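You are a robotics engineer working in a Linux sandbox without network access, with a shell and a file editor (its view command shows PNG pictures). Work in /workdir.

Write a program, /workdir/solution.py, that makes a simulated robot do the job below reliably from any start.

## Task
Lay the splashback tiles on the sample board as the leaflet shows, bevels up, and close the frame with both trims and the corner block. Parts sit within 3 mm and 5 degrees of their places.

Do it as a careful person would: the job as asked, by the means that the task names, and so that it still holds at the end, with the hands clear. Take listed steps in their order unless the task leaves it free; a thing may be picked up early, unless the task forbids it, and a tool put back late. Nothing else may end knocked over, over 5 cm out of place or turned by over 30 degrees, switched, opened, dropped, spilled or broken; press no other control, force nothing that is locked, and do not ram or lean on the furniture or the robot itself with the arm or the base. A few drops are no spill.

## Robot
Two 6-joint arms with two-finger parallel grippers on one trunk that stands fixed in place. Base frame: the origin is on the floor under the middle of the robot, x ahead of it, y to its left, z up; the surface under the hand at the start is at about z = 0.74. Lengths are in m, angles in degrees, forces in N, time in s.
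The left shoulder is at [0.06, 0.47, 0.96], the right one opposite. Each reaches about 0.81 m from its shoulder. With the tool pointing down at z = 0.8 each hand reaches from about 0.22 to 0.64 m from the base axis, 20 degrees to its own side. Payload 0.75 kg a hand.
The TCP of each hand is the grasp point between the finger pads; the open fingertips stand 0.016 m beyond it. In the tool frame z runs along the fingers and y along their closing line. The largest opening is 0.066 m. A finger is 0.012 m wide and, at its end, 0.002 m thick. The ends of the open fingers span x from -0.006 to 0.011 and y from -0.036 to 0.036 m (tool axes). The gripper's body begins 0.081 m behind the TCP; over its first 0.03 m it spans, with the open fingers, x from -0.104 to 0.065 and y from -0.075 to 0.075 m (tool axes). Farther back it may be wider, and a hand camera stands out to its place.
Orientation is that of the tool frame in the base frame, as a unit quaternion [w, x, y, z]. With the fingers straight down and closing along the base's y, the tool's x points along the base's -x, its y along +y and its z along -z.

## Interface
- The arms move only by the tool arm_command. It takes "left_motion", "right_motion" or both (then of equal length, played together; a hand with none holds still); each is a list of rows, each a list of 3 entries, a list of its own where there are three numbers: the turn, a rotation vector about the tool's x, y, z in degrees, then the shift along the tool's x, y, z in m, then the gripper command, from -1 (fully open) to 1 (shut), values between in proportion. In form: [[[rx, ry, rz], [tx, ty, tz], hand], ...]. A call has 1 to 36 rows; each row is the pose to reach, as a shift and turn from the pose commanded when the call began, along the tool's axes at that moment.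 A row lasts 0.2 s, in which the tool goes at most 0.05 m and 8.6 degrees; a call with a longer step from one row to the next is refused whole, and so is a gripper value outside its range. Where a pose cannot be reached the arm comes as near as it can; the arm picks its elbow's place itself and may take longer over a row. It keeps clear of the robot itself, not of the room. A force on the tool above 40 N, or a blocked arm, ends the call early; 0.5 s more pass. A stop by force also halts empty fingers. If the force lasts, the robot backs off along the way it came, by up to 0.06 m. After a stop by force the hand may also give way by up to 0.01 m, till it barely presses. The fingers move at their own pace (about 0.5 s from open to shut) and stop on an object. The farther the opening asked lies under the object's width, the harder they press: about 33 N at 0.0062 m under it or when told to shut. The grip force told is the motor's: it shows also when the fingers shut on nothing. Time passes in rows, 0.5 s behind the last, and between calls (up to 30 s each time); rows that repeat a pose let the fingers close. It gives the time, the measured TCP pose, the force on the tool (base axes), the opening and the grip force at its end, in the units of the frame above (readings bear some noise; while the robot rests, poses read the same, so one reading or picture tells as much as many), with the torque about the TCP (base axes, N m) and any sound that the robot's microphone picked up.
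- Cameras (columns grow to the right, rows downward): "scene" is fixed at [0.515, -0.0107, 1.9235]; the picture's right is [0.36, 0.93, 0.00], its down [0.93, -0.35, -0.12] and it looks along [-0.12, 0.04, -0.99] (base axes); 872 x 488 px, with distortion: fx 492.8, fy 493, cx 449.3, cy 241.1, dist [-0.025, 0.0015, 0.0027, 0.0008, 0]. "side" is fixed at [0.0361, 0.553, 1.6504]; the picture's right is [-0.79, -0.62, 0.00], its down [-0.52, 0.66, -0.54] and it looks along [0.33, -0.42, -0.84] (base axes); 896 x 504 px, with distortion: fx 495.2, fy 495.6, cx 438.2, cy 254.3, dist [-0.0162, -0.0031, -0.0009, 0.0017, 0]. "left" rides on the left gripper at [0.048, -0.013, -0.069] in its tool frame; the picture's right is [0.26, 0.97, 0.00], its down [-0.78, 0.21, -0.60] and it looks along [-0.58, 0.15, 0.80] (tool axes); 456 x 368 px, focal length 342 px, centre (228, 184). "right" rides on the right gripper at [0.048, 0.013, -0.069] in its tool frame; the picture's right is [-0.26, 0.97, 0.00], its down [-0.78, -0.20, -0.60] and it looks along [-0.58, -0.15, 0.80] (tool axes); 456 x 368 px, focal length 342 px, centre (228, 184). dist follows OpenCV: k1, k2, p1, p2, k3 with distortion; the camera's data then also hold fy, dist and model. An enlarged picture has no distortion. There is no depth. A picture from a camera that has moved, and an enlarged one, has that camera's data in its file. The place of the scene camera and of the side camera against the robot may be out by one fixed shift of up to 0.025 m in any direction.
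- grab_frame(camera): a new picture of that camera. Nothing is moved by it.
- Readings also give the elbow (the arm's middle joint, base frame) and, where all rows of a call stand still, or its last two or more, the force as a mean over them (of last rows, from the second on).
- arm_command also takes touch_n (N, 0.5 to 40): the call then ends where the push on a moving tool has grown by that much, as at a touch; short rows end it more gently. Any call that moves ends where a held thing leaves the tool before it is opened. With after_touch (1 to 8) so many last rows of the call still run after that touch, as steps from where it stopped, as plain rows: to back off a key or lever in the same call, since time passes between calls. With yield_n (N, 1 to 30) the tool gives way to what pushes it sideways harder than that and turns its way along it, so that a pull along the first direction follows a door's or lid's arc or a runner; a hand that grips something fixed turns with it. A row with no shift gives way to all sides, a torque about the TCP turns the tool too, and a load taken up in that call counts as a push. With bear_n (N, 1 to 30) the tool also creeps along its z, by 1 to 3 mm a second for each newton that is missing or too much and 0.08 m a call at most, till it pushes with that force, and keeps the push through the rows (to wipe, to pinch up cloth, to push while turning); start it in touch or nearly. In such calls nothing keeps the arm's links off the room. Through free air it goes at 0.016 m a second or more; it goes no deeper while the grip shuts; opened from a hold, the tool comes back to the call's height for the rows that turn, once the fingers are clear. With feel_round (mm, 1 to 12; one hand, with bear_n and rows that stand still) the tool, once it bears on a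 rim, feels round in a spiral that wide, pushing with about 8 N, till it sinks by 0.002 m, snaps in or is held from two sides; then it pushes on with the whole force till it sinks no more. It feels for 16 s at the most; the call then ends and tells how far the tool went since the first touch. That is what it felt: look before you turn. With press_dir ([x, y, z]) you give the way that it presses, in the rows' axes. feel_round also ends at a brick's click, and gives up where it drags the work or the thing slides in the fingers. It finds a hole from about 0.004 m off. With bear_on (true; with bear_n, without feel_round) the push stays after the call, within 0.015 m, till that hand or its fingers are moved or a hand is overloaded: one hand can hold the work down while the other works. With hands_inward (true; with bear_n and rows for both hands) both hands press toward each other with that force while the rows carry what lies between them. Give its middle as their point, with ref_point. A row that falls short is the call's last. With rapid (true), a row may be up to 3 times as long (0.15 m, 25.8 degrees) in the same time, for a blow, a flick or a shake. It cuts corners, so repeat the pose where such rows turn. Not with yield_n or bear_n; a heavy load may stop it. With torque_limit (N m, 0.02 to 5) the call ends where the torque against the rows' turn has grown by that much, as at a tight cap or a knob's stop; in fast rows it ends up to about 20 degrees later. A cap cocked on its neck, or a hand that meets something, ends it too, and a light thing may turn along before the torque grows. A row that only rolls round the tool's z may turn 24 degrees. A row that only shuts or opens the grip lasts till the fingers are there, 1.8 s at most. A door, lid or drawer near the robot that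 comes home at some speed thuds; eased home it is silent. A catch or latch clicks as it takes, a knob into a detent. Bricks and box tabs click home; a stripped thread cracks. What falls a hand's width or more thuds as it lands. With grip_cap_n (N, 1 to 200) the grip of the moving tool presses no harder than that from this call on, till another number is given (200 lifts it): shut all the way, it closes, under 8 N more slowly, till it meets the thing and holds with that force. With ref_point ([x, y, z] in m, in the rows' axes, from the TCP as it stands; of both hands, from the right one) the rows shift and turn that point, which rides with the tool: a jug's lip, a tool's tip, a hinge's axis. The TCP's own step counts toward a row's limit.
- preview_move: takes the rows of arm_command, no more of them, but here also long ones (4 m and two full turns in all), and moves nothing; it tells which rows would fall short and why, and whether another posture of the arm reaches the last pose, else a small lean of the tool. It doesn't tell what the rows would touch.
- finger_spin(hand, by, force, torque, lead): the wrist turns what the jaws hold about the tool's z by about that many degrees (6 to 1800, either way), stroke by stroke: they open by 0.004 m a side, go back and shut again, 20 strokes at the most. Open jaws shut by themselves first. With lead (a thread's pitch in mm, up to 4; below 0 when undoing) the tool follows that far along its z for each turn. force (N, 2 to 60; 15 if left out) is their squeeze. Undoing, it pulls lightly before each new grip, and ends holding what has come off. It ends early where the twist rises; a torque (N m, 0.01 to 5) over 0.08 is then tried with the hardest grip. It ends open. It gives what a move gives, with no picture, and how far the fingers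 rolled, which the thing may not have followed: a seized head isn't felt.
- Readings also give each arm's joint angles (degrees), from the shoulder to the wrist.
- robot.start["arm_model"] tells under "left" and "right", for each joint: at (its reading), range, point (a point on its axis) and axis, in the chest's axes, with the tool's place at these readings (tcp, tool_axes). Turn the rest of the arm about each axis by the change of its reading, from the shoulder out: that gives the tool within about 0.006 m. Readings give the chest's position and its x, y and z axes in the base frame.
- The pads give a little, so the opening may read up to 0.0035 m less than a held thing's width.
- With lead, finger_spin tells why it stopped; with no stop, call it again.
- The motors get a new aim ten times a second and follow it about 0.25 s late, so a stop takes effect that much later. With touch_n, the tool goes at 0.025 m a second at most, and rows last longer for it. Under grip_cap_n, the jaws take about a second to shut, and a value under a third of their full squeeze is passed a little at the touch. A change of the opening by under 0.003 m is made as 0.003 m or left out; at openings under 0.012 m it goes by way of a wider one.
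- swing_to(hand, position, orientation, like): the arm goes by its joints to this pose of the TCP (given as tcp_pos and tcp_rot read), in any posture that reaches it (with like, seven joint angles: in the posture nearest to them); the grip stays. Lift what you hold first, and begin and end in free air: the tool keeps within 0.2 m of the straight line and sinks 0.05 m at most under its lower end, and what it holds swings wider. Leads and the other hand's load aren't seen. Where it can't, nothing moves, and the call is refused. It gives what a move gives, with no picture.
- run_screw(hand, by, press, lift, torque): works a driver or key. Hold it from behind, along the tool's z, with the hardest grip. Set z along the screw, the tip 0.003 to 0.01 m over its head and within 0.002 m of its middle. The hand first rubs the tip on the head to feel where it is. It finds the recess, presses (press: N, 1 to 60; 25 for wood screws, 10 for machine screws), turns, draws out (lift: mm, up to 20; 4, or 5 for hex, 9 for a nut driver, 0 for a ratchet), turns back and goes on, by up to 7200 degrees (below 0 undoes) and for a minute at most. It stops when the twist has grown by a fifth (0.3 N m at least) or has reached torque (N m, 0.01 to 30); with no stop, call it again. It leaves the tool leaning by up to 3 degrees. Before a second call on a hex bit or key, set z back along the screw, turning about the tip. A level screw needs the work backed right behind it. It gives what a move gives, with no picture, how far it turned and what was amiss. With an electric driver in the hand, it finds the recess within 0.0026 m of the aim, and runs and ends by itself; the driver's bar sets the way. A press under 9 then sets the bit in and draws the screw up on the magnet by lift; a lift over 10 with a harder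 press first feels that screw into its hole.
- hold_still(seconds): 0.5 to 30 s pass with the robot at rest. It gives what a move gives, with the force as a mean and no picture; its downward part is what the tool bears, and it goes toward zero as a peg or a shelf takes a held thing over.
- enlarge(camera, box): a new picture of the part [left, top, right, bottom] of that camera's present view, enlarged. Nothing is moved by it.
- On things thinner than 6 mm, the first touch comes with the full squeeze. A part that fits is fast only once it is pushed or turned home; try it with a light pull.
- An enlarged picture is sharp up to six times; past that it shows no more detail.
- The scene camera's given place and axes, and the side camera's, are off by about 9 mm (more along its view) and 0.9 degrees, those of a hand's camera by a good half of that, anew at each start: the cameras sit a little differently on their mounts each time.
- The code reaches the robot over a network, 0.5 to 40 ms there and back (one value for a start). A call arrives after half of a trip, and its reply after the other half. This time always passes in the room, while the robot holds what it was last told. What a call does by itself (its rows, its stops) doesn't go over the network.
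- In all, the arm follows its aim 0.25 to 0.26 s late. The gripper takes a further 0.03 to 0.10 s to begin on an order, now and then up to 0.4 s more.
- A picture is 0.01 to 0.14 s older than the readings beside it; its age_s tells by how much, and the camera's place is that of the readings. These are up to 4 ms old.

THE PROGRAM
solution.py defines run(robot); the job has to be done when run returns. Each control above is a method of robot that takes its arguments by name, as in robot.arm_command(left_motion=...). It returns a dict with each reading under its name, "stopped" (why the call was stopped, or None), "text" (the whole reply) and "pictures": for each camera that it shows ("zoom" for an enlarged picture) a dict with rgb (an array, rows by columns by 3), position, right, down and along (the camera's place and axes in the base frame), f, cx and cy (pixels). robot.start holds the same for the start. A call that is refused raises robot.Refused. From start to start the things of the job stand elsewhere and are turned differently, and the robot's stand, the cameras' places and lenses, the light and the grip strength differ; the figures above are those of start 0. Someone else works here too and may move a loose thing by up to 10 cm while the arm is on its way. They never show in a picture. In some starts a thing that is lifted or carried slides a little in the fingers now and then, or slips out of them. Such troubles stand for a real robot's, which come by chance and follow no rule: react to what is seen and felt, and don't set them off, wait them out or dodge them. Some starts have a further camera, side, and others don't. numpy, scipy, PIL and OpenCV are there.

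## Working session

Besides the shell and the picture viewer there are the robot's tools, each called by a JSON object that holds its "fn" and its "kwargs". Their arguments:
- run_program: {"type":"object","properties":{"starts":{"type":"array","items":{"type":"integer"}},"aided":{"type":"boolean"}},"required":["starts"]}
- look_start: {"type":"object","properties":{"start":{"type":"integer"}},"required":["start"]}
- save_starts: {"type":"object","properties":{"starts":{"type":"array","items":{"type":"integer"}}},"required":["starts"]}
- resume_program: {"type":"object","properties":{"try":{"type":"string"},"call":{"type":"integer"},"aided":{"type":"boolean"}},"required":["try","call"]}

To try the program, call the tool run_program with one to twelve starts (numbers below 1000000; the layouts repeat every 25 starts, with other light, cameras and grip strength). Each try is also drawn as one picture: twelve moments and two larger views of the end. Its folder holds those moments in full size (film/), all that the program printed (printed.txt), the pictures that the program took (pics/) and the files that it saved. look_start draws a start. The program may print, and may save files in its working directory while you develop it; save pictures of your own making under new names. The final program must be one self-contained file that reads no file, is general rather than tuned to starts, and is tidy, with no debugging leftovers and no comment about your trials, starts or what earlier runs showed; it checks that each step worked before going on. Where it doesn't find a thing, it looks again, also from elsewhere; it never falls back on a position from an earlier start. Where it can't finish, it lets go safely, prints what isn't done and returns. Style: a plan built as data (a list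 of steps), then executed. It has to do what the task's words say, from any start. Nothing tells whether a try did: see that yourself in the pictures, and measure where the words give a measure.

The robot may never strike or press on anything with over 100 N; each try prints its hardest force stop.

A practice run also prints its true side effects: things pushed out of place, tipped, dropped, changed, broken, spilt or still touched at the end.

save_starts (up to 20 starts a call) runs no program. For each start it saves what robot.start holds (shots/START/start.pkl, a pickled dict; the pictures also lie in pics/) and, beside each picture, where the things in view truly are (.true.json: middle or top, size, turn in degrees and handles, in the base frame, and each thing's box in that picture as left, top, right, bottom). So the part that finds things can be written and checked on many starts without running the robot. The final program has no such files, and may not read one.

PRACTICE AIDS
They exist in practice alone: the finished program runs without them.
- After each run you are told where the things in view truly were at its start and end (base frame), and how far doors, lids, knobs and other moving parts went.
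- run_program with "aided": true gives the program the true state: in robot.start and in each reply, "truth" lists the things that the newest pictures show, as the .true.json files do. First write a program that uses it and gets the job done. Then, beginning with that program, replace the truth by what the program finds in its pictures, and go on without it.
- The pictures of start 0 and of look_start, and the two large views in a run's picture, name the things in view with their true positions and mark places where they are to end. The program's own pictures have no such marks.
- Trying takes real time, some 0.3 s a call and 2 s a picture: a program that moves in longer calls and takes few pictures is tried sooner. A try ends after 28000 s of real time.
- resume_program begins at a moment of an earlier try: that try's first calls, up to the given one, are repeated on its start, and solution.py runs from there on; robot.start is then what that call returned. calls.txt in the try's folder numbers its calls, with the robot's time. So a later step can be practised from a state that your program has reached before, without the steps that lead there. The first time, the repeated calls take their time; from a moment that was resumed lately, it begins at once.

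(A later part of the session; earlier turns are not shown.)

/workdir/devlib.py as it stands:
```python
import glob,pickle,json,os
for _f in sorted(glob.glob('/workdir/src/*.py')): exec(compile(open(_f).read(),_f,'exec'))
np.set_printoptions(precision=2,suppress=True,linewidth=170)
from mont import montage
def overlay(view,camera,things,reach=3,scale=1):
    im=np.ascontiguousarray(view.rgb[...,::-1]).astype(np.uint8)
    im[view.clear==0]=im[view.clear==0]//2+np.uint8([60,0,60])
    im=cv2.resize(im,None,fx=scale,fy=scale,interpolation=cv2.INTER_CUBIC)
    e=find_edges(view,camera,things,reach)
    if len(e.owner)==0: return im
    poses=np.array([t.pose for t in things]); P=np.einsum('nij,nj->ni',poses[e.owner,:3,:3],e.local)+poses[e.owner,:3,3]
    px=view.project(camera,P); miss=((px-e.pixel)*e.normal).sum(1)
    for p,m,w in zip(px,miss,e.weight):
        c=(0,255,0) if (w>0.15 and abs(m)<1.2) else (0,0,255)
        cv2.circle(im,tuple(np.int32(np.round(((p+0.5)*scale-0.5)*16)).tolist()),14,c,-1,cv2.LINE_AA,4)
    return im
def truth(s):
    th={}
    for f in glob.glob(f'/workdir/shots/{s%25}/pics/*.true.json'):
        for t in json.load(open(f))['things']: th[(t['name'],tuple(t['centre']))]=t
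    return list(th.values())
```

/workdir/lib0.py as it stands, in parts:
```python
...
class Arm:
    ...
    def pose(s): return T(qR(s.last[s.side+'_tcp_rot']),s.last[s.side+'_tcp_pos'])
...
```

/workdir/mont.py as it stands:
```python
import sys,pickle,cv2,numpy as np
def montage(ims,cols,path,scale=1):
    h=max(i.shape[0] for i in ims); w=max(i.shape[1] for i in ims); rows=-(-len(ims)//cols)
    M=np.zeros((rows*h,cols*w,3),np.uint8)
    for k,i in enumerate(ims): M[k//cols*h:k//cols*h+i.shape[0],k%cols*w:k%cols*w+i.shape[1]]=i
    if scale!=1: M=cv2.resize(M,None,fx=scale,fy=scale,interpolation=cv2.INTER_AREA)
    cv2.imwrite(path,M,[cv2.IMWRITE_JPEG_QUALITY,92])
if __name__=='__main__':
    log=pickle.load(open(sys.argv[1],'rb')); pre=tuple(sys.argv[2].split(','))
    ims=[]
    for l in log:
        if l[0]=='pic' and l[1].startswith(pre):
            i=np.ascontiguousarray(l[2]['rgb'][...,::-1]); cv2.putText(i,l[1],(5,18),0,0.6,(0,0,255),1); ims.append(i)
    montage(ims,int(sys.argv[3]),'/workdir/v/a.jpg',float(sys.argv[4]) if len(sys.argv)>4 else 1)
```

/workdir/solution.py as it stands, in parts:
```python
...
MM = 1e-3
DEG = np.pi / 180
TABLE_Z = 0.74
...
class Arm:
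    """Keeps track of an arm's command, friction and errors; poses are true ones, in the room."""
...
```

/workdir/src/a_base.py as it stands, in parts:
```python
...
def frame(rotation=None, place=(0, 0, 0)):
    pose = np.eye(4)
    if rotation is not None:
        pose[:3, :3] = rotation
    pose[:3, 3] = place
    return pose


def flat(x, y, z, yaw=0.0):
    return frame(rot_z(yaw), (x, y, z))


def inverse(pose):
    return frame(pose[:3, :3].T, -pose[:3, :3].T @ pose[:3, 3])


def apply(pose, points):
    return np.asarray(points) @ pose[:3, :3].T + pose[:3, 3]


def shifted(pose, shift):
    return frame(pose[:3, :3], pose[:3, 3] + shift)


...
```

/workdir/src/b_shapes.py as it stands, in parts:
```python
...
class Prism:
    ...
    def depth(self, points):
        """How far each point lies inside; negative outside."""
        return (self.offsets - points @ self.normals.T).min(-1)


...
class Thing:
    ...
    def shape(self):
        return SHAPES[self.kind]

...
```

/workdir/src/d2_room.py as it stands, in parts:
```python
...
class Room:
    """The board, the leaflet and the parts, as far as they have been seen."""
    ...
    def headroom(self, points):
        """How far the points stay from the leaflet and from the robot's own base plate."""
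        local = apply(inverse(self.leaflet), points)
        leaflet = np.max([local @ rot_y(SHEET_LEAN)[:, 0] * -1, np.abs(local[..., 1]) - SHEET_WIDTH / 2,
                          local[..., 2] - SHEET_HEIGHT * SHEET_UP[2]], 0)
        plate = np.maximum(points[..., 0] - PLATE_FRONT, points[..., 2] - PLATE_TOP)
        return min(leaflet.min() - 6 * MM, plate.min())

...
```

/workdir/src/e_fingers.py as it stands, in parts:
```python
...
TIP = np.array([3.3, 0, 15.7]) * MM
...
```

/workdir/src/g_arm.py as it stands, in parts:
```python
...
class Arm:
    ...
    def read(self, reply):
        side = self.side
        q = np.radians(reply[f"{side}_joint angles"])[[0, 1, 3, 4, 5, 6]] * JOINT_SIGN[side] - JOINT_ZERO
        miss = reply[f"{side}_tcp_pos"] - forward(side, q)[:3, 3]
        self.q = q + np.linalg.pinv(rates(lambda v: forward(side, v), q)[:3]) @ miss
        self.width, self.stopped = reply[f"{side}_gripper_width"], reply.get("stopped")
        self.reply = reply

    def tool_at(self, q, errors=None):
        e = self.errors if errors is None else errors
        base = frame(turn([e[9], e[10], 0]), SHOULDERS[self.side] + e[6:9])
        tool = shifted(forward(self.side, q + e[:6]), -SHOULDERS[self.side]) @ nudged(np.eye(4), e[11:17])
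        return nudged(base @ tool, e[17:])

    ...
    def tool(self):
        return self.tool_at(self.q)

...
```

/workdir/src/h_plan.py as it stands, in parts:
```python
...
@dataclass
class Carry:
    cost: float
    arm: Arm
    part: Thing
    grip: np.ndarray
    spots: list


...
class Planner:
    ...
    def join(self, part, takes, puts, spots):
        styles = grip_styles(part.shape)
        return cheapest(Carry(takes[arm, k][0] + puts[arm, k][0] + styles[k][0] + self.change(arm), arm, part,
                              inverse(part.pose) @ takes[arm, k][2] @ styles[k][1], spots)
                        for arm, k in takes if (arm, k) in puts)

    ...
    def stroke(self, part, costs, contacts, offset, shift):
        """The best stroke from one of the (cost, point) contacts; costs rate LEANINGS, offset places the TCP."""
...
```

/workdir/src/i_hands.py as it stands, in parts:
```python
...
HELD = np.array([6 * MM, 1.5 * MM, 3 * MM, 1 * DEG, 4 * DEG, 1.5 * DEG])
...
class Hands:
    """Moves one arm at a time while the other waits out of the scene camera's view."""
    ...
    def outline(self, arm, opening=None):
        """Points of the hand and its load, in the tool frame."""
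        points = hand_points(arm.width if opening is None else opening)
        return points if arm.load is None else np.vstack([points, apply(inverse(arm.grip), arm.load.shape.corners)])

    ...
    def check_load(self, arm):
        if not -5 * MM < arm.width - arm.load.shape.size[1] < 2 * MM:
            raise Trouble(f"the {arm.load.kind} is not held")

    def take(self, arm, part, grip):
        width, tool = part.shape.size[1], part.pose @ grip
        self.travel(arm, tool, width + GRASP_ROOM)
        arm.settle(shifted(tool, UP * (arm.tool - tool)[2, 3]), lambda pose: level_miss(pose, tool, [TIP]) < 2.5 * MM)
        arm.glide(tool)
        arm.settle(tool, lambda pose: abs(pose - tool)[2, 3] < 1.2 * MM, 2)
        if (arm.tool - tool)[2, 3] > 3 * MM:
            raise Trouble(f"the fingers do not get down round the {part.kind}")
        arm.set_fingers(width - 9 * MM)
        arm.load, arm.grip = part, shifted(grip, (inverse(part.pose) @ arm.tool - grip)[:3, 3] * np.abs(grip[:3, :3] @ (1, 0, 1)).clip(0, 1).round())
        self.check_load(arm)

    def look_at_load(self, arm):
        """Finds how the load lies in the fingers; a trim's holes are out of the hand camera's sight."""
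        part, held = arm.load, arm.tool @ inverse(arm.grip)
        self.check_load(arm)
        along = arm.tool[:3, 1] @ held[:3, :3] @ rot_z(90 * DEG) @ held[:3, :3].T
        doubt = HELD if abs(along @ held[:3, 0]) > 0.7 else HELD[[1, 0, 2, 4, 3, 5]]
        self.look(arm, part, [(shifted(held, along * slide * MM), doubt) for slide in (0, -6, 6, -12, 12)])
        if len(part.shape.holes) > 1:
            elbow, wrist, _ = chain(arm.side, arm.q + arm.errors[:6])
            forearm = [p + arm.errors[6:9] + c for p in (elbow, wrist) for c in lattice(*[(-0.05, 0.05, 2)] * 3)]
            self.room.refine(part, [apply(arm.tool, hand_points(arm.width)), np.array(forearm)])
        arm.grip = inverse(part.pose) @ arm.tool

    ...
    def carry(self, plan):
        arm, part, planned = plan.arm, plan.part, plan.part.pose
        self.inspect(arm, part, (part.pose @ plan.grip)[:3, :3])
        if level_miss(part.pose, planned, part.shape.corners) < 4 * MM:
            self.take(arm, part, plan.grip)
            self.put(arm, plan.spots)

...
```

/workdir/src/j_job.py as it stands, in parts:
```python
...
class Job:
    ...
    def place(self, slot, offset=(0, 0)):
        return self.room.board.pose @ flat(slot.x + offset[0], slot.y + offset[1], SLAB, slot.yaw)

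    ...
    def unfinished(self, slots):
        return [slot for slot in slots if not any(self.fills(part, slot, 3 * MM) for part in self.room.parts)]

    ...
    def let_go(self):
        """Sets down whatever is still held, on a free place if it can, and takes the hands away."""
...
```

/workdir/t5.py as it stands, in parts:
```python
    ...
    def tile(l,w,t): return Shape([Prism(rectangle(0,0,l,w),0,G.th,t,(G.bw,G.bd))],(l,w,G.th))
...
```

```bash
cd /workdir && python3 - <<'EOF'
p='src/i_hands.py'; s=open(p).read()
a=s.index("        arm.load, arm.grip = part, shifted(grip"); b=s.index("        self.check_load(arm)\n",a)
s=s[:a]+'''        miss = (part.place - (arm.tool @ inverse(grip))[:3, 3]) @ arm.tool[:3, :3]
        arm.load, arm.grip = part, grip @ frame(None, -miss * (1, 0, 1))
'''+s[b:]
a=s.index("        along = arm.tool[:3, 1] @"); b=s.index("        if len(part.shape.holes) > 1")
s=s[:a]+'''        self.look(arm, part, [(held @ flat(slide * MM, 0, 0), HELD) for slide in (0, -6, 6, -12, 12)])
'''+s[b:]
s=s.replace('''        arm, part, planned = plan.arm, plan.part, plan.part.pose
''','''        arm, part, planned = plan.arm, plan.part, plan.pose
        part.pose = planned
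''')
open(p,'w').write(s)
p='src/h_plan.py'; s=open(p).read()
s=s.replace('''    part: Thing
    grip: np.ndarray''','''    part: Thing
    pose: np.ndarray
    grip: np.ndarray''')
s=s.replace('''class Carry:
''','''class Carry:
    """The pose is the part's present one, turned within its symmetry so that the grip fits it."""
''')
s=s.replace("inverse(part.pose) @ takes[arm, k][2] @ styles[k][1], spots)","takes[arm, k][2], styles[k][1], spots)")
open(p,'w').write(s)
EOF
cat > t23.py <<'EOF'
from devlib import *
import sys,time
rng=np.random.default_rng(0)
V=len(sys.argv)>1 and sys.argv[1]=='v'
class Fake:
    def __init__(s,n): s.start=pickle.load(open(f'shots/{n}/start.pkl','rb'))
S={}
def note(k,v=1): S[k]=S.get(k,0)+v
def follow(self,path,opening=None,free=True):
    path=np.array(path); note('calls'); note('rows',len(path))
    over=np.maximum(JOINT_LOW-path,path-JOINT_HIGH).max(0)/DEG
    if over.max()>1.0: S.setdefault('over',[]).append((int(over.argmax()),round(over.max(),1)))
    if opening is not None: self.opening=opening; self.width=opening
    if J.room.leaflet is not None:
        h=min(J.room.headroom(apply(self.tool_at(q),J.hands.outline(self))) for q in path); S['head']=min(S.get('head',9),round(h*1e3))if 'head' in S else round(h*1e3)
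    self.q=np.clip(path[-1],JOINT_LOW-DEG,JOINT_HIGH+0.6*DEG); self.aim=self.q
Arm.follow=follow; Arm.settle=lambda *a,**k:None
def fingers(self,o): self.opening=o; self.width=o+9*MM if self.load is None and o<self.width else o; note('calls')
Arm.set_fingers=fingers
def swing(self,q): self.q=self.aim=q; note('calls')
Arm.swing=swing
def look(self,arm,part=None,guesses=(),rough=False):
    note('looks')
    if part:
        part.pose=guesses[0][0]
        c=arm.tool@arm.mount; l=apply(inverse(c),part.place); px=342*l[:2]/l[2]
        if part is not arm.load and (abs(px[0])>170 or abs(px[1])>150): S.setdefault('offview',[]).append((part.kind,px.round().tolist()))
    return True
Hands.look=look; Room.refine=lambda *a:None; Hands.picture=lambda *a:None
fit_mount=lambda shots,m:(m,1.0)
import devlib; devlib.fit_mount=fit_mount
def survey(self): self.stale=False; note('surveys')
Room.survey=survey
_carry,_push,_bear,_put=Hands.carry,Hands.push,Hands.bear_on,Hands.put
def tiltof(R): return round(np.degrees(np.arccos(min(1,-R[2,2]))))
def carry(self,plan):
    note('relay' if len(plan.spots)==1 and not plan.spots[0].pinned else 'carry'); p0=plan.part.place.copy(); _carry(self,plan)
    if not plan.spots[0].pinned: plan.part.pose=plan.part.pose@flat(*rng.normal(0,0.7*MM,2),0,rng.normal(0,0.5*DEG))
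    S['maxcost']=max(S.get('maxcost',0),round(plan.cost,1))
    if V: print('  carry',plan.arm.side,plan.part.kind,(p0[:2]*1e3).round(),'->',(apply(inverse(J.room.board.pose),plan.part.place)[:2]*1e3).round(1),'cost %.1f'%plan.cost,'tilt',tiltof(plan.grip),'off',round(apply(plan.grip,TIP)[0]*1e3))
def push(self,tile,stroke,ahead,expected):
    note('push'); _push(self,tile,stroke,ahead,expected); tile.pose=tile.pose@flat(*rng.normal(0,0.3*MM,2),0,rng.normal(0,0.2*DEG))
    S['pushcost']=max(S.get('pushcost',0),round(stroke.cost,1))
    if V: print('    push',stroke.arm.side,(stroke.shift[:2]*1e3).round(1),'cost %.1f'%stroke.cost,'tilt',tiltof(stroke.start),'lean %.2f flat %.2f'%(stroke.start[:3,2]@ahead,stroke.start[:3,0]@ahead))
def bear(self,stroke):
    r=_bear(self,stroke)
    if np.abs(stroke.shift[:2]).max()>0:
        note('drag'); p=min(J.room.parts,key=lambda t:t.shape.solids[0].depth(apply(inverse(t.pose),apply(stroke.start,TIP)))*-1); p.pose=shifted(p.pose,stroke.shift*(.8,.8,0))
        if V: print('  drag',p.kind,p.place[:2].round(3),stroke.shift.round(3),tiltof(stroke.start))
    return r
Hands.carry,Hands.push,Hands.bear_on=carry,push,bear
for s in [int(a) for a in sys.argv[1+V:]] or range(25):
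    S.clear(); J=Job(Fake(s)); leaf,th=pickle.load(open(f'v/room{s}.pkl','rb')); th=[Thing(*t) for t in th]
    if s==16: th[-1].pose=flat(0.4,-0.55,TABLE_Z)
    R=J.room; R.leaflet,R.board,R.parts=leaf,th[0],th[1:]; R.front=min(apply(t.pose,t.shape.corners)[:,0].min() for t in th)
    t0=time.time(); ok=all(J.do(st) for st in PLAN); J.let_go()
    print(s,R.board.place[:2].round(2),ok,len(J.unfinished(SLOTS)),'t %.0f'%(time.time()-t0),S,flush=True)
EOF
timeout 550 python3 t23.py v 8
```

```text
  carry left black tile [607. 212.] -> [-51.1 -52.8] cost 2.2 tilt 37 off 0
    push left [19.1  0.7] cost 0.3 tilt 25 lean 0.36 flat 0.05
    push left [16.1  3.1] cost 0.3 tilt 25 lean 0.37 flat 0.04
  carry right black tile [ 352. -283.] -> [ -51.5 -150.8] cost 2.6 tilt 35 off 0
    push right [19.4 -0.4] cost 0.3 tilt 25 lean 0.41 flat 0.02
    push right [16.1  2.2] cost 0.3 tilt 25 lean 0.37 flat 0.04
  carry left black tile [588. 345.] -> [-163.6  -69.1] cost 2.0 tilt 12 off 0
  carry right black tile [451.  30.] -> [ -40.6 -249.7] cost 1.8 tilt 22 off 0
    push right [20.5  2.6] cost 0.3 tilt 25 lean 0.41 flat -0.03
  carry right half tile [ 670. -293.] -> [-133.2  -28.6] cost 3.5 tilt 43 off 0
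    push right [39.   1.2] cost 0.6 tilt 33 lean 0.39 flat 0.08
    push left [28.6  3.3] cost 0.7 tilt 25 lean 0.42 flat -0.00
  carry left grey tile [525. 215.] -> [ -87.6 -101.7] cost 1.7 tilt 37 off 0
    push left [18.1  3.2] cost 0.3 tilt 25 lean 0.36 flat 0.05
  carry left grey tile [466. 401.] -> [-148.  -200.6] cost 4.5 tilt 43 off -13
    push right [39.  -0.1] cost 0.7 tilt 25 lean 0.37 flat -0.04
    push right [31.   0.1] cost 0.3 tilt 25 lean 0.41 flat -0.03
    push right [15.6  3.7] cost 0.2 tilt 25 lean 0.41 flat -0.03
  carry right half tile [ 530. -297.] -> [ -85.8 -276.4] cost 0.6 tilt 0 off 0
    push right [16.2  4.5] cost 0.3 tilt 25 lean 0.37 flat -0.04
  carry left black tile [440. 218.] -> [-135.9  -52.4] cost 0.8 tilt 12 off 0
    push left [16.8  3.6] cost 0.2 tilt 25 lean 0.41 flat -0.01
  carry right green tile [ 338. -415.] -> [-136.  -150.6] cost 1.5 tilt 12 off 0
    push right [16.9  2.6] cost 0.2 tilt 25 lean 0.41 flat -0.03
  carry left black tile [340. 468.] -> [-189.8 -129.5] cost 1.8 tilt 22 off 0
  carry right black tile [425. -31.] -> [-134.6 -251.6] cost 1.2 tilt 0 off 0
    push right [15.5  4.7] cost 0.3 tilt 25 lean 0.36 flat -0.05
  carry right half tile [ 470. -408.] -> [-175.1  -45.2] cost 1.9 tilt 35 off 0
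    push right [ 2.8 24.7] cost 0.3 tilt 25 lean 0.41 flat 0.01
  carry right half tile [ 699. -469.] -> [-174.6 -266.2] cost 1.2 tilt 22 off 0
    push right [  2.5 -13.4] cost 0.2 tilt 25 lean 0.41 flat 0.01
  carry left grey tile [345. 244.] -> [-184.4 -101.7] cost 1.5 tilt 12 off 0
    push left [15.8  3.2] cost 0.2 tilt 25 lean 0.42 flat 0.01
  drag grey tile [0.67 0.33] [-0.05  0.01 -0.01] 25
  drag grey tile [0.63 0.34] [-0.05  0.01 -0.01] 15
  carry left grey tile [629. 344.] -> [-186.2 -198.7] cost 3.2 tilt 37 off 0
    push left [17.6  1.3] cost 0.5 tilt 33 lean 0.38 flat 0.09
    push right [0.1 7.2] cost 1.4 tilt 15 lean 0.13 flat -0.02
  carry right corner block [ 585. -474.] -> [-207.  -305.8] cost 0.1 tilt 0 off 0
  carry right long trim [351. -26.] -> [-207.  -148.9] cost 2.4 tilt 0 off 0
  carry right short trim [ 658. -384.] -> [ -99.5 -305.8] cost 2.6 tilt 12 off 0
8 [0.61 0.1 ] True 0 t 20 {'calls': 398, 'surveys': 9, 'rows': 2697, 'head': 7, 'looks': 98, 'carry': 17, 'maxcost': np.float64(4.5), 'push': 20, 'pushcost': np.float64(1.4), 'relay': 2, 'drag': 2}
```

```bash
cd /workdir && ls && wc -l src/*.py
```

```text
dev_board0.py
devlib.py
e1.py
e2.py
e3.py
e4.py
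lib0.py
mont.py
mont2.py
pics
runs
shots
solution.py
src
start0
t1.py
t10.py
t11.py
t12.py
t13.py
t14.py
t15.py
t16.py
t17.py
t18.py
t19.py
t2.py
t20.py
t21.py
t22.py
t23.py
t3.py
t4.py
t5.py
t6.py
t7.py
t8.py
t9.py
v
x1.py
x2.py
x3.py
x_common.py
   94 src/a_base.py
  143 src/b_shapes.py
  222 src/c_fit.py
   72 src/d1_find.py
  214 src/d2_room.py
   75 src/e_fingers.py
   56 src/f_kin.py
  149 src/g_arm.py
  315 src/h_plan.py
  223 src/i_hands.py
  209 src/j_job.py
 1772 total
```

```bash
cd /workdir && cat src/a_base.py src/b_shapes.py src/c_fit.py
```

```text
"""Lays the splashback sample: four rows of tiles, then the corner block and both trims."""
import itertools
from dataclasses import dataclass
from functools import cached_property

import cv2
import numpy as np
from scipy.linalg import block_diag
from scipy.spatial.transform import Rotation

MM = 1e-3
DEG = np.pi / 180
TABLE_Z = 0.74
UP = np.array([0.0, 0.0, 1.0])


# ---------------------------------------------------------------- geometry

def turn(vector):
    return cv2.Rodrigues(np.asarray(vector, float))[0]


def turn_vector(rotation):
    return Rotation.from_matrix(rotation).as_rotvec()


def rot_x(a):
    c, s = np.cos(a), np.sin(a)
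    return np.array([[1, 0, 0], [0, c, -s], [0, s, c]])


def rot_y(a):
    c, s = np.cos(a), np.sin(a)
    return np.array([[c, 0, s], [0, 1, 0], [-s, 0, c]])


def rot_z(a):
    c, s = np.cos(a), np.sin(a)
    return np.array([[c, -s, 0], [s, c, 0], [0, 0, 1]])


def frame(rotation=None, place=(0, 0, 0)):
    pose = np.eye(4)
    if rotation is not None:
        pose[:3, :3] = rotation
    pose[:3, 3] = place
    return pose


def flat(x, y, z, yaw=0.0):
    return frame(rot_z(yaw), (x, y, z))


def inverse(pose):
    return frame(pose[:3, :3].T, -pose[:3, :3].T @ pose[:3, 3])


def apply(pose, points):
    return np.asarray(points) @ pose[:3, :3].T + pose[:3, 3]


def shifted(pose, shift):
    return frame(pose[:3, :3], pose[:3, 3] + shift)


def nudged(pose, step):
    """The pose moved by step: a shift, then a turn about its own origin, both in outer axes."""
    return frame(turn(step[3:]) @ pose[:3, :3], pose[:3, 3] + step[:3])


def difference(pose, origin):
    """The step that nudges origin to pose."""
    return np.r_[pose[:3, 3] - origin[:3, 3], turn_vector(pose[:3, :3] @ origin[:3, :3].T)]


def yaw_of(pose):
    return np.arctan2(pose[1, 0], pose[0, 0])


def wrap(angle, period=2 * np.pi):
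    return (angle + period / 2) % period - period / 2


def unit(vector):
    return vector / (np.linalg.norm(vector, axis=-1, keepdims=True) + 1e-12)


def heading(angle):
    return np.array([np.cos(angle), np.sin(angle), 0.0])


def spread(shift, height, tilt, yaw):
    """Standard deviations of a step, from millimetres and degrees."""
    return np.array([shift * MM, shift * MM, height * MM, tilt * DEG, tilt * DEG, yaw * DEG])


# ---------------------------------------------------------------- the things of the job

# Tints as log(red / green), log(green / blue) under white light.
TINTS = {"wood": (0.20, 0.36), "neutral": (0.0, -0.02), "green": (-0.75, 0.30),
         "blue": (-0.28, -0.22), "oak": (0.34, 0.37), "brass": (0.20, 0.75)}


class Prism:
    """An upright convex solid whose top edge may be bevelled; stations line its sides."""

    def __init__(self, corners, bottom, top, tint, bevel=(0.0, 0.0), pitch=3 * MM):
        corners = np.asarray(corners, float)
        sides = np.roll(corners, -1, 0) - corners
        width, drop = bevel
        self.corners, self.bottom, self.top, self.tint = corners, bottom, top, tint
        normals, offsets = [UP, -UP], [top, -bottom]
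        points, along, outward = [], [], []
        for corner, side in zip(corners, sides):
            length = np.linalg.norm(side)
            tangent = np.r_[side / length, 0.0]
            out = np.cross(tangent, UP)
            start = np.r_[corner, 0.0]
            normals.append(out)
            offsets.append(out @ start)
            if width:
                slope = unit(out * drop + UP * width)
                normals.append(slope)
                offsets.append(slope @ (start + UP * (top - drop)))
            margin = min(length / 2, max(width, 1.5 * MM))
            for t in np.linspace(margin, length - margin, 1 + int((length - 2 * margin) / pitch)):
                foot = start + tangent * t
                crease = foot - out * width + UP * top if width else np.full(3, np.nan)
                points.append([foot + UP * bottom, foot + UP * (top - drop), crease])
                along.append(tangent)
                outward.append(out)
        self.normals, self.offsets = np.array(normals), np.array(offsets)
        self.points, self.along, self.outward = map(np.array, (points, along, outward))
        self.middle = np.r_[corners.mean(0), (bottom + top) / 2]
        self.radius = np.linalg.norm(np.r_[corners[0], top] - self.middle)

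    def depth(self, points):
        """How far each point lies inside; negative outside."""
        return (self.offsets - points @ self.normals.T).min(-1)


def rectangle(x, y, length, width):
    return np.array([(-1, -1), (1, -1), (1, 1), (-1, 1)]) * (length / 2, width / 2) + (x, y)


def circle(x, y, radius, sides=8):
    angles = (np.arange(sides) + 0.5) * 2 * np.pi / sides
    return np.c_[np.cos(angles), np.sin(angles)] * radius / np.cos(np.pi / sides) + (x, y)


@dataclass(eq=False)
class Shape:
    """A thing's solids in its own frame: origin under its middle, x along its length."""
    solids: list
    size: tuple
    holes: tuple = ()

    @property
    def period(self):
        return np.pi if self.size[0] > 1.5 * self.size[1] else np.pi / 2

    @property
    def turns(self):
        return [flat(0, 0, 0, yaw) for yaw in np.arange(0, 6.2, self.period)]

    @property
    def corners(self):
        return np.c_[self.solids[0].corners, np.zeros(4)]

    @cached_property
    def sole(self):
        """Points all over its underside, closer together than a pin is wide."""
        xs, ys = (np.linspace(-side / 2, side / 2, int(side / (4 * MM)) + 2) for side in self.size[:2])
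        return np.array(list(itertools.product(xs, ys, [4 * MM])))


def tile_shape(length, tint):
    size = (length, TILE_WIDTH, TILE_HEIGHT)
    return Shape([Prism(rectangle(0, 0, *size[:2]), 0, TILE_HEIGHT, tint, BEVEL)], size)


def trim_shape(length, tint, holes):
    solids = [Prism(rectangle(0, 0, length, TRIM_WIDTH), 0, TRIM_HEIGHT, tint)]
    solids += [Prism(circle(x, 0, HOLE_RADIUS), TRIM_HEIGHT, TRIM_HEIGHT + 0.05 * MM, "hole")
               for x in holes]
    return Shape(solids, (length, TRIM_WIDTH, TRIM_HEIGHT), holes)


def board_shape():
    """Origin: on the table under the inner corner of the two fixed trims; x away, y left."""
    w, top = TRIM_WIDTH, SLAB + 13.1 * MM

    def box(near, far, right, left):
        return np.array([(near, right), (far, right), (far, left), (near, left)]) * MM

    solids = [Prism(box(-216.9, 15.9, -315.5, 15.9), 0, SLAB, "blue"),
              Prism(box(0.2, 15.8, -313.4, 15.8), SLAB, top, "oak"),
              Prism(box(-214.6, -0.8, 0.2, 15.8), SLAB, top, "oak")]
    solids += [Prism(circle(x, y, PIN_RADIUS), SLAB, SLAB + PIN_HEIGHT, "brass", PIN_TIP)
               for x, y in PINS]
    solids += [Prism(circle(x, y, SCREW_RADIUS), top, top + 0.5 * MM, "neutral") for x, y in SCREWS]
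    return Shape(solids, (DEPTH + 2 * w, SPAN + 2 * w, top))


TILE_LENGTH, TILE_WIDTH, TILE_HEIGHT = 98.6 * MM, 49.15 * MM, 9.5 * MM
BEVEL = (6 * MM, 2.3 * MM)
TRIM_WIDTH, TRIM_HEIGHT, HOLE_RADIUS = 16 * MM, 13.4 * MM, 3.5 * MM
DEPTH, SPAN, SLAB = 199 * MM, 297.8 * MM, 11.6 * MM
PIN_RADIUS, PIN_HEIGHT, PIN_TIP = 2.9 * MM, 12 * MM, (1.3 * MM, 1.5 * MM)
LONG_HOLE, SHORT_HOLE = 110 * MM, 70 * MM
SCREW_RADIUS = 4 * MM
NEAR_LINE, RIGHT_LINE = -DEPTH - TRIM_WIDTH / 2, -SPAN - TRIM_WIDTH / 2
PINS = [(NEAR_LINE, RIGHT_LINE)] + [(NEAR_LINE, -SPAN / 2 + s * LONG_HOLE) for s in (-1, 1)] \
    + [(-DEPTH / 2 + s * SHORT_HOLE, RIGHT_LINE) for s in (-1, 1)]
SCREWS = np.array([(8, 8), (8, -148.9), (8, -297.8), (-199, 8)]) * MM
SHAPES = {"black tile": tile_shape(TILE_LENGTH, "neutral"),
          "grey tile": tile_shape(TILE_LENGTH, "neutral"),
          "green tile": tile_shape(TILE_LENGTH, "green"),
          "half tile": tile_shape(TILE_WIDTH, "neutral"),
          "long trim": trim_shape(296.5 * MM, "oak", (-LONG_HOLE, LONG_HOLE)),
          "short trim": trim_shape(197.4 * MM, "oak", (-SHORT_HOLE, SHORT_HOLE)),
          "corner block": trim_shape(TRIM_WIDTH, "brass", (0.0,)),
          "board": board_shape()}


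@dataclass(eq=False)
class Thing:
    kind: str
    pose: np.ndarray

    @property
    def shape(self):
        return SHAPES[self.kind]

    @property
    def place(self):
        return self.pose[:3, 3]


# ---------------------------------------------------------------- fitting models to pictures

class View:
    """An undistorted picture; masks are convex pixel outlines of whatever hides the work."""

    def __init__(self, picture):
        self.rgb = picture["rgb"].astype(np.float32)
        self.f, self.centre = picture["f"], np.array([picture["cx"], picture["cy"]]) - 0.5
        axes = np.array([picture[name] for name in ("right", "down", "along")], float).T
        self.given = frame(Rotation.from_matrix(axes).as_matrix(), picture["position"])
        self.clear = np.ones(self.rgb.shape[:2], np.uint8)

    def project(self, camera, points):
        local = (points - camera[:3, 3]) @ camera[:3, :3]
        return self.centre + self.f * local[..., :2] / np.maximum(local[..., 2:], 1e-3)

    def rays(self, camera, pixels):
        local = np.c_[(pixels - self.centre) / self.f, np.ones(len(pixels))]
        return unit(local @ camera[:3, :3].T)

    def hide(self, camera, points):
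        outline = cv2.convexHull(np.clip(self.project(camera, points), -2e4, 2e4).astype(np.int32))
        cv2.fillConvexPoly(self.clear, outline, 0)

    def sample(self, pixels, image=None):
        """Values of the image at pixels (rows by columns by 2); zero outside it."""
        image = self.rgb if image is None else image
        return cv2.remap(image, pixels.astype(np.float32), None, cv2.INTER_LINEAR)

    def shows(self, pixels):
        if pixels.size == 0:
            return np.zeros(pixels.shape[:-1], bool)
        pixels = np.nan_to_num(pixels, nan=-9.0)
        return self.sample(pixels.reshape(-1, 1, 2), self.clear).reshape(pixels.shape[:-1]) > 0


def tint_of(rgb):
    logs = np.log(rgb + 6.0)
    return logs[..., :2] - logs[..., 1:]


def cast(eye, rays, things, inset=0.0):
    """Distance to the first solid along each ray, and that solid's tint."""
    distance = np.full(len(rays), np.inf)
    tints = np.tile(TINTS["wood"], (len(rays), 1))
    for thing in things:
        origin = (eye - thing.place) @ thing.pose[:3, :3]
        local = rays @ thing.pose[:3, :3]
        for solid in thing.shape.solids:
            if solid.tint == "hole":
                continue
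            to_middle = solid.middle - origin
            near = np.flatnonzero(to_middle @ to_middle - (local @ to_middle) ** 2 < solid.radius ** 2)
            rate = local[near] @ solid.normals.T
            at = (solid.offsets - inset - solid.normals @ origin) / np.where(rate == 0, 1e-12, rate)
            enter = np.where(rate < 0, at, -np.inf).max(1)
            leave = np.where(rate >= 0, at, np.inf).min(1)
            hit = (enter < leave) & (enter > 0) & (enter < distance[near])
            distance[near[hit]] = enter[hit]
            tints[near[hit]] = TINTS[solid.tint]
    return distance, tints


@dataclass
class Edges:
    """Model points, each with the pixel and the normal of the picture edge found for it."""
    view: View
    owner: np.ndarray
    end: np.ndarray
    local: np.ndarray
    pixel: np.ndarray
    normal: np.ndarray
    weight: np.ndarray


def find_edges(view, camera, things, reach):
    """Seeks every visible side of the things within reach pixels of where it is expected.

    A side shows up to three parallel lines (foot, shoulder, top of the bevel), which are sought
    together, and only where the tint changes across them as the model says it should.
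    """
    solids = [(i, thing, solid) for i, thing in enumerate(things) for solid in thing.shape.solids]
    owner = np.concatenate([np.full(len(s.points), i) for i, _, s in solids])
    end = np.concatenate([np.abs(s.outward[:, 0]) > 0.5 for _, _, s in solids])
    local = np.concatenate([s.points for _, _, s in solids])
    points = np.concatenate([apply(t.pose, s.points) for _, t, s in solids])
    along = np.concatenate([s.along @ t.pose[:3, :3].T for _, t, s in solids])
    inside = np.concatenate([np.tile(TINTS.get(s.tint, (np.nan, np.nan)), (len(s.points), 1))
                             for _, _, s in solids])
    eye = camera[:3, 3]
    pixels = view.project(camera, points)
    keep = view.shows(pixels[:, 1]) & ((points[:, 1] - eye) @ camera[:3, 2] > 0.03)
    owner, end, local, points, along, inside, pixels = (
        a[keep] for a in (owner, end, local, points, along, inside, pixels))
    rays = np.nan_to_num(points - eye).reshape(-1, 3)
    first, _ = cast(eye, unit(rays), things, 0.3 * MM)
    seen = (first > np.linalg.norm(rays, axis=1)).reshape(-1, 3) & ~np.isnan(points[..., 0])
    keep = seen[:, 1]
    owner, end, local, points, along, inside, pixels, seen = (
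        a[keep] for a in (owner, end, local, points, along, inside, pixels, seen))
    pixel = pixels[:, 1]
    if len(pixel) == 0:
        return Edges(view, owner, end, local[:, 1], pixel, pixel, np.zeros(0))
    tangent = unit(view.project(camera, points[:, 1] + along * MM) - pixel)
    normal = np.c_[-tangent[:, 1], tangent[:, 0]]
    lines = np.where(seen, np.nan_to_num(((pixels - pixel[:, None]) * normal[:, None]).sum(-1)), 0)
    seen &= np.abs(lines) < 30
    lines = np.where(seen, lines, 0)
    outer = np.maximum(lines[:, 0], 0) + 2.5
    _, outside = cast(eye, view.rays(camera, pixel + normal * outer[:, None]), things)

    pad = int(np.abs(lines).max()) + 6
    steps = np.arange(-reach - pad, reach + pad + 0.1, 0.5)
    track = pixel[:, None] + normal[:, None] * steps[None, :, None]
    profile = sum(view.sample(track + t * tangent[:, None]) for t in (-1.5, -0.5, 0.5, 1.5)) / 4
    free = view.sample(track, view.clear.astype(np.float32))
    slope = np.zeros(track.shape[:2], np.float32)
    slope[:, 2:-2] = np.linalg.norm(profile[:, 4:] - profile[:, :-4], axis=-1)
    slope = cv2.GaussianBlur(slope, (5, 1), 1.0) / (profile.mean((1, 2))[:, None] + 30)
    strength = np.sqrt(slope + 0.02) - np.sqrt(0.02)
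    shifts = np.arange(-reach, reach + 0.1, 0.5)
    rows = np.tile(np.arange(len(pixel))[:, None], (1, len(shifts)))

    def at(image, offset):
        return view.sample(np.dstack([(shifts + offset[:, None] - steps[0]) * 2, rows]), image)

    score = sum(at(strength, lines[:, k]) * seen[:, k:k + 1] for k in range(3))
    within, beyond = at(profile, np.full(len(pixel), -2.0)), at(profile, outer)
    step = np.nan_to_num(outside - inside)
    size = np.linalg.norm(step, axis=1)[:, None]
    change = tint_of(beyond) - tint_of(within)
    share = (change * step[:, None]).sum(-1) / (size ** 2 + 1e-9)
    agreement = np.where(size > 0.1, np.clip((share - 0.15) / 0.4, 0, 1), 0.5)
    darker = np.log((beyond.sum(-1) + 20) / (within.sum(-1) + 20))
    agreement = np.where(np.isnan(inside[:, :1]), np.clip(darker / 0.4, 0, 1), agreement)
    score *= agreement * (at(free, np.full(len(pixel), -3.0)) > 0.99) * (at(free, outer + 1) > 0.99)
    best = np.argmax(score * np.exp(-0.5 * (shifts / reach) ** 2), 1)
    index = np.arange(len(best))
    left, peak, right = (score[index, np.clip(best + k, 0, len(shifts) - 1)] for k in (-1, 0, 1))
    fine = 0.5 * (left - right) / np.minimum(left - 2 * peak + right, -1e-6)
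    shift = shifts[best] + 0.5 * np.clip(fine, -1, 1)
    weight = np.clip((peak - 0.08) / 0.3, 0, 1) * (best > 0) * (best < len(shifts) - 1)
    return Edges(view, owner, end, local[:, 1], pixel + normal * shift[:, None], normal, weight)


@dataclass
class Fit:
    """For each thing, the stations in sight and those that lie on an edge: [long sides, ends]."""
    camera: np.ndarray
    covariance: np.ndarray
    stations: dict
    matched: dict

    def share(self, *things):
        """The part of the things' visible outlines that lies on edges of the picture."""
        return sum(self.matched[t].sum() for t in things) / max(sum(self.stations[t].sum() for t in things), 1)

    def confirms(self, thing):
        stations, matched = self.stations[thing], self.matched[thing]
        return matched.sum() >= 10 and self.share(thing) > 0.6 and (matched >= 0.5 * stations - 1).all()

    def refutes(self, thing):
        return self.stations[thing].sum() >= 20 and self.share(thing) < 0.35


def fit(views, camera, covariance, things, doubts, reaches=(8, 4, 2), start=None):
    """Adjusts the camera, and the things that have a doubt (in their own axes), to the views' edges."""
    free = [thing for thing in things if thing in doubts]
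    priors = [camera] + [thing.pose for thing in free]
    axes = [block_diag(t.pose[:3, :3], t.pose[:3, :3]) / doubts[t] for t in free]
    information = block_diag(np.linalg.inv(covariance), *(a @ a.T for a in axes))
    column = np.array([6 + 6 * free.index(t) if t in free else -1 for t in things])
    camera = camera if start is None else start
    for reach in reaches:
        found = [find_edges(view, camera, things, reach) for view in views]
        for scale in (reach, reach / 2, reach / 3, reach / 3):
            now = [camera] + [thing.pose for thing in free]
            matrix = information.copy()
            pull = -information @ np.concatenate([difference(a, b) for a, b in zip(now, priors)])
            poses = np.array([thing.pose for thing in things])
            stations, matched = np.zeros((2, len(things), 2))
            for edges in found:
                view, owner = edges.view, edges.owner
                arm = np.einsum("nij,nj->ni", poses[owner, :3, :3], edges.local)
                points = arm + poses[owner, :3, 3]
                seen = (points - camera[:3, 3]) @ camera[:3, :3]
                miss = ((view.project(camera, points) - edges.pixel) * edges.normal).sum(1)
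                rate = np.c_[edges.normal, -(edges.normal * seen[:, :2]).sum(1) / seen[:, 2]]
                rate = rate * view.f / seen[:, 2:] @ camera[:3, :3].T
                jacobian = np.zeros((len(miss), len(pull)))
                jacobian[:, :6] = -np.c_[rate, np.cross(points - camera[:3, 3], rate)]
                moving = np.flatnonzero(column[owner] >= 0)
                jacobian[moving[:, None], column[owner[moving], None] + np.arange(6)] = \
                    np.c_[rate, np.cross(arm, rate)][moving]
                weight = edges.weight / (1 + (miss / scale) ** 2) ** 2 / max(scale, 1.0) ** 2
                matrix += jacobian.T @ (jacobian * weight[:, None])
                pull -= jacobian.T @ (weight * miss)
                side = (owner, edges.end.astype(int))
                np.add.at(stations, side, 1)
                np.add.at(matched, side, (edges.weight > 0.15) & (np.abs(miss) < 1.2))
            step = np.linalg.solve(matrix, pull).reshape(-1, 6)
            camera = nudged(camera, step[0])
            for thing, own in zip(free, step[1:]):
                thing.pose = nudged(thing.pose, own)
    return Fit(camera, np.linalg.inv(matrix)[:6, :6], dict(zip(things, stations)), dict(zip(things, matched)))


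def align_roughly(view, camera, things, step=5, margin=14):
    """The camera, turned so that the tints of the model lie best on those of the picture."""
    height, width = (n // step for n in view.clear.shape)
    columns, rows = (np.arange(-margin, n + margin) * step + (step - 1) / 2 for n in (width, height))
    pixels = np.dstack(np.meshgrid(columns, rows))
    _, tints = cast(camera[:3, 3], view.rays(camera, pixels.reshape(-1, 2)), things)
    model = cv2.GaussianBlur(np.float32(tints.reshape(pixels.shape)), (0, 0), 1.0)
    inner = pixels[margin:-margin, margin:-margin]
    seen = tint_of(view.sample(inner, cv2.blur(view.rgb, (step, step))))
    score = cv2.matchTemplate(model, seen, cv2.TM_CCOEFF_NORMED, mask=np.float32(view.shows(inner)))
    row, column = np.unravel_index(np.argmax(np.nan_to_num(score, nan=-1, posinf=-1, neginf=-1)), score.shape)
    right, down = (np.array([column, row]) - margin) * step / view.f * 0.9
    return camera @ frame(turn([-down, right, 0]))
```

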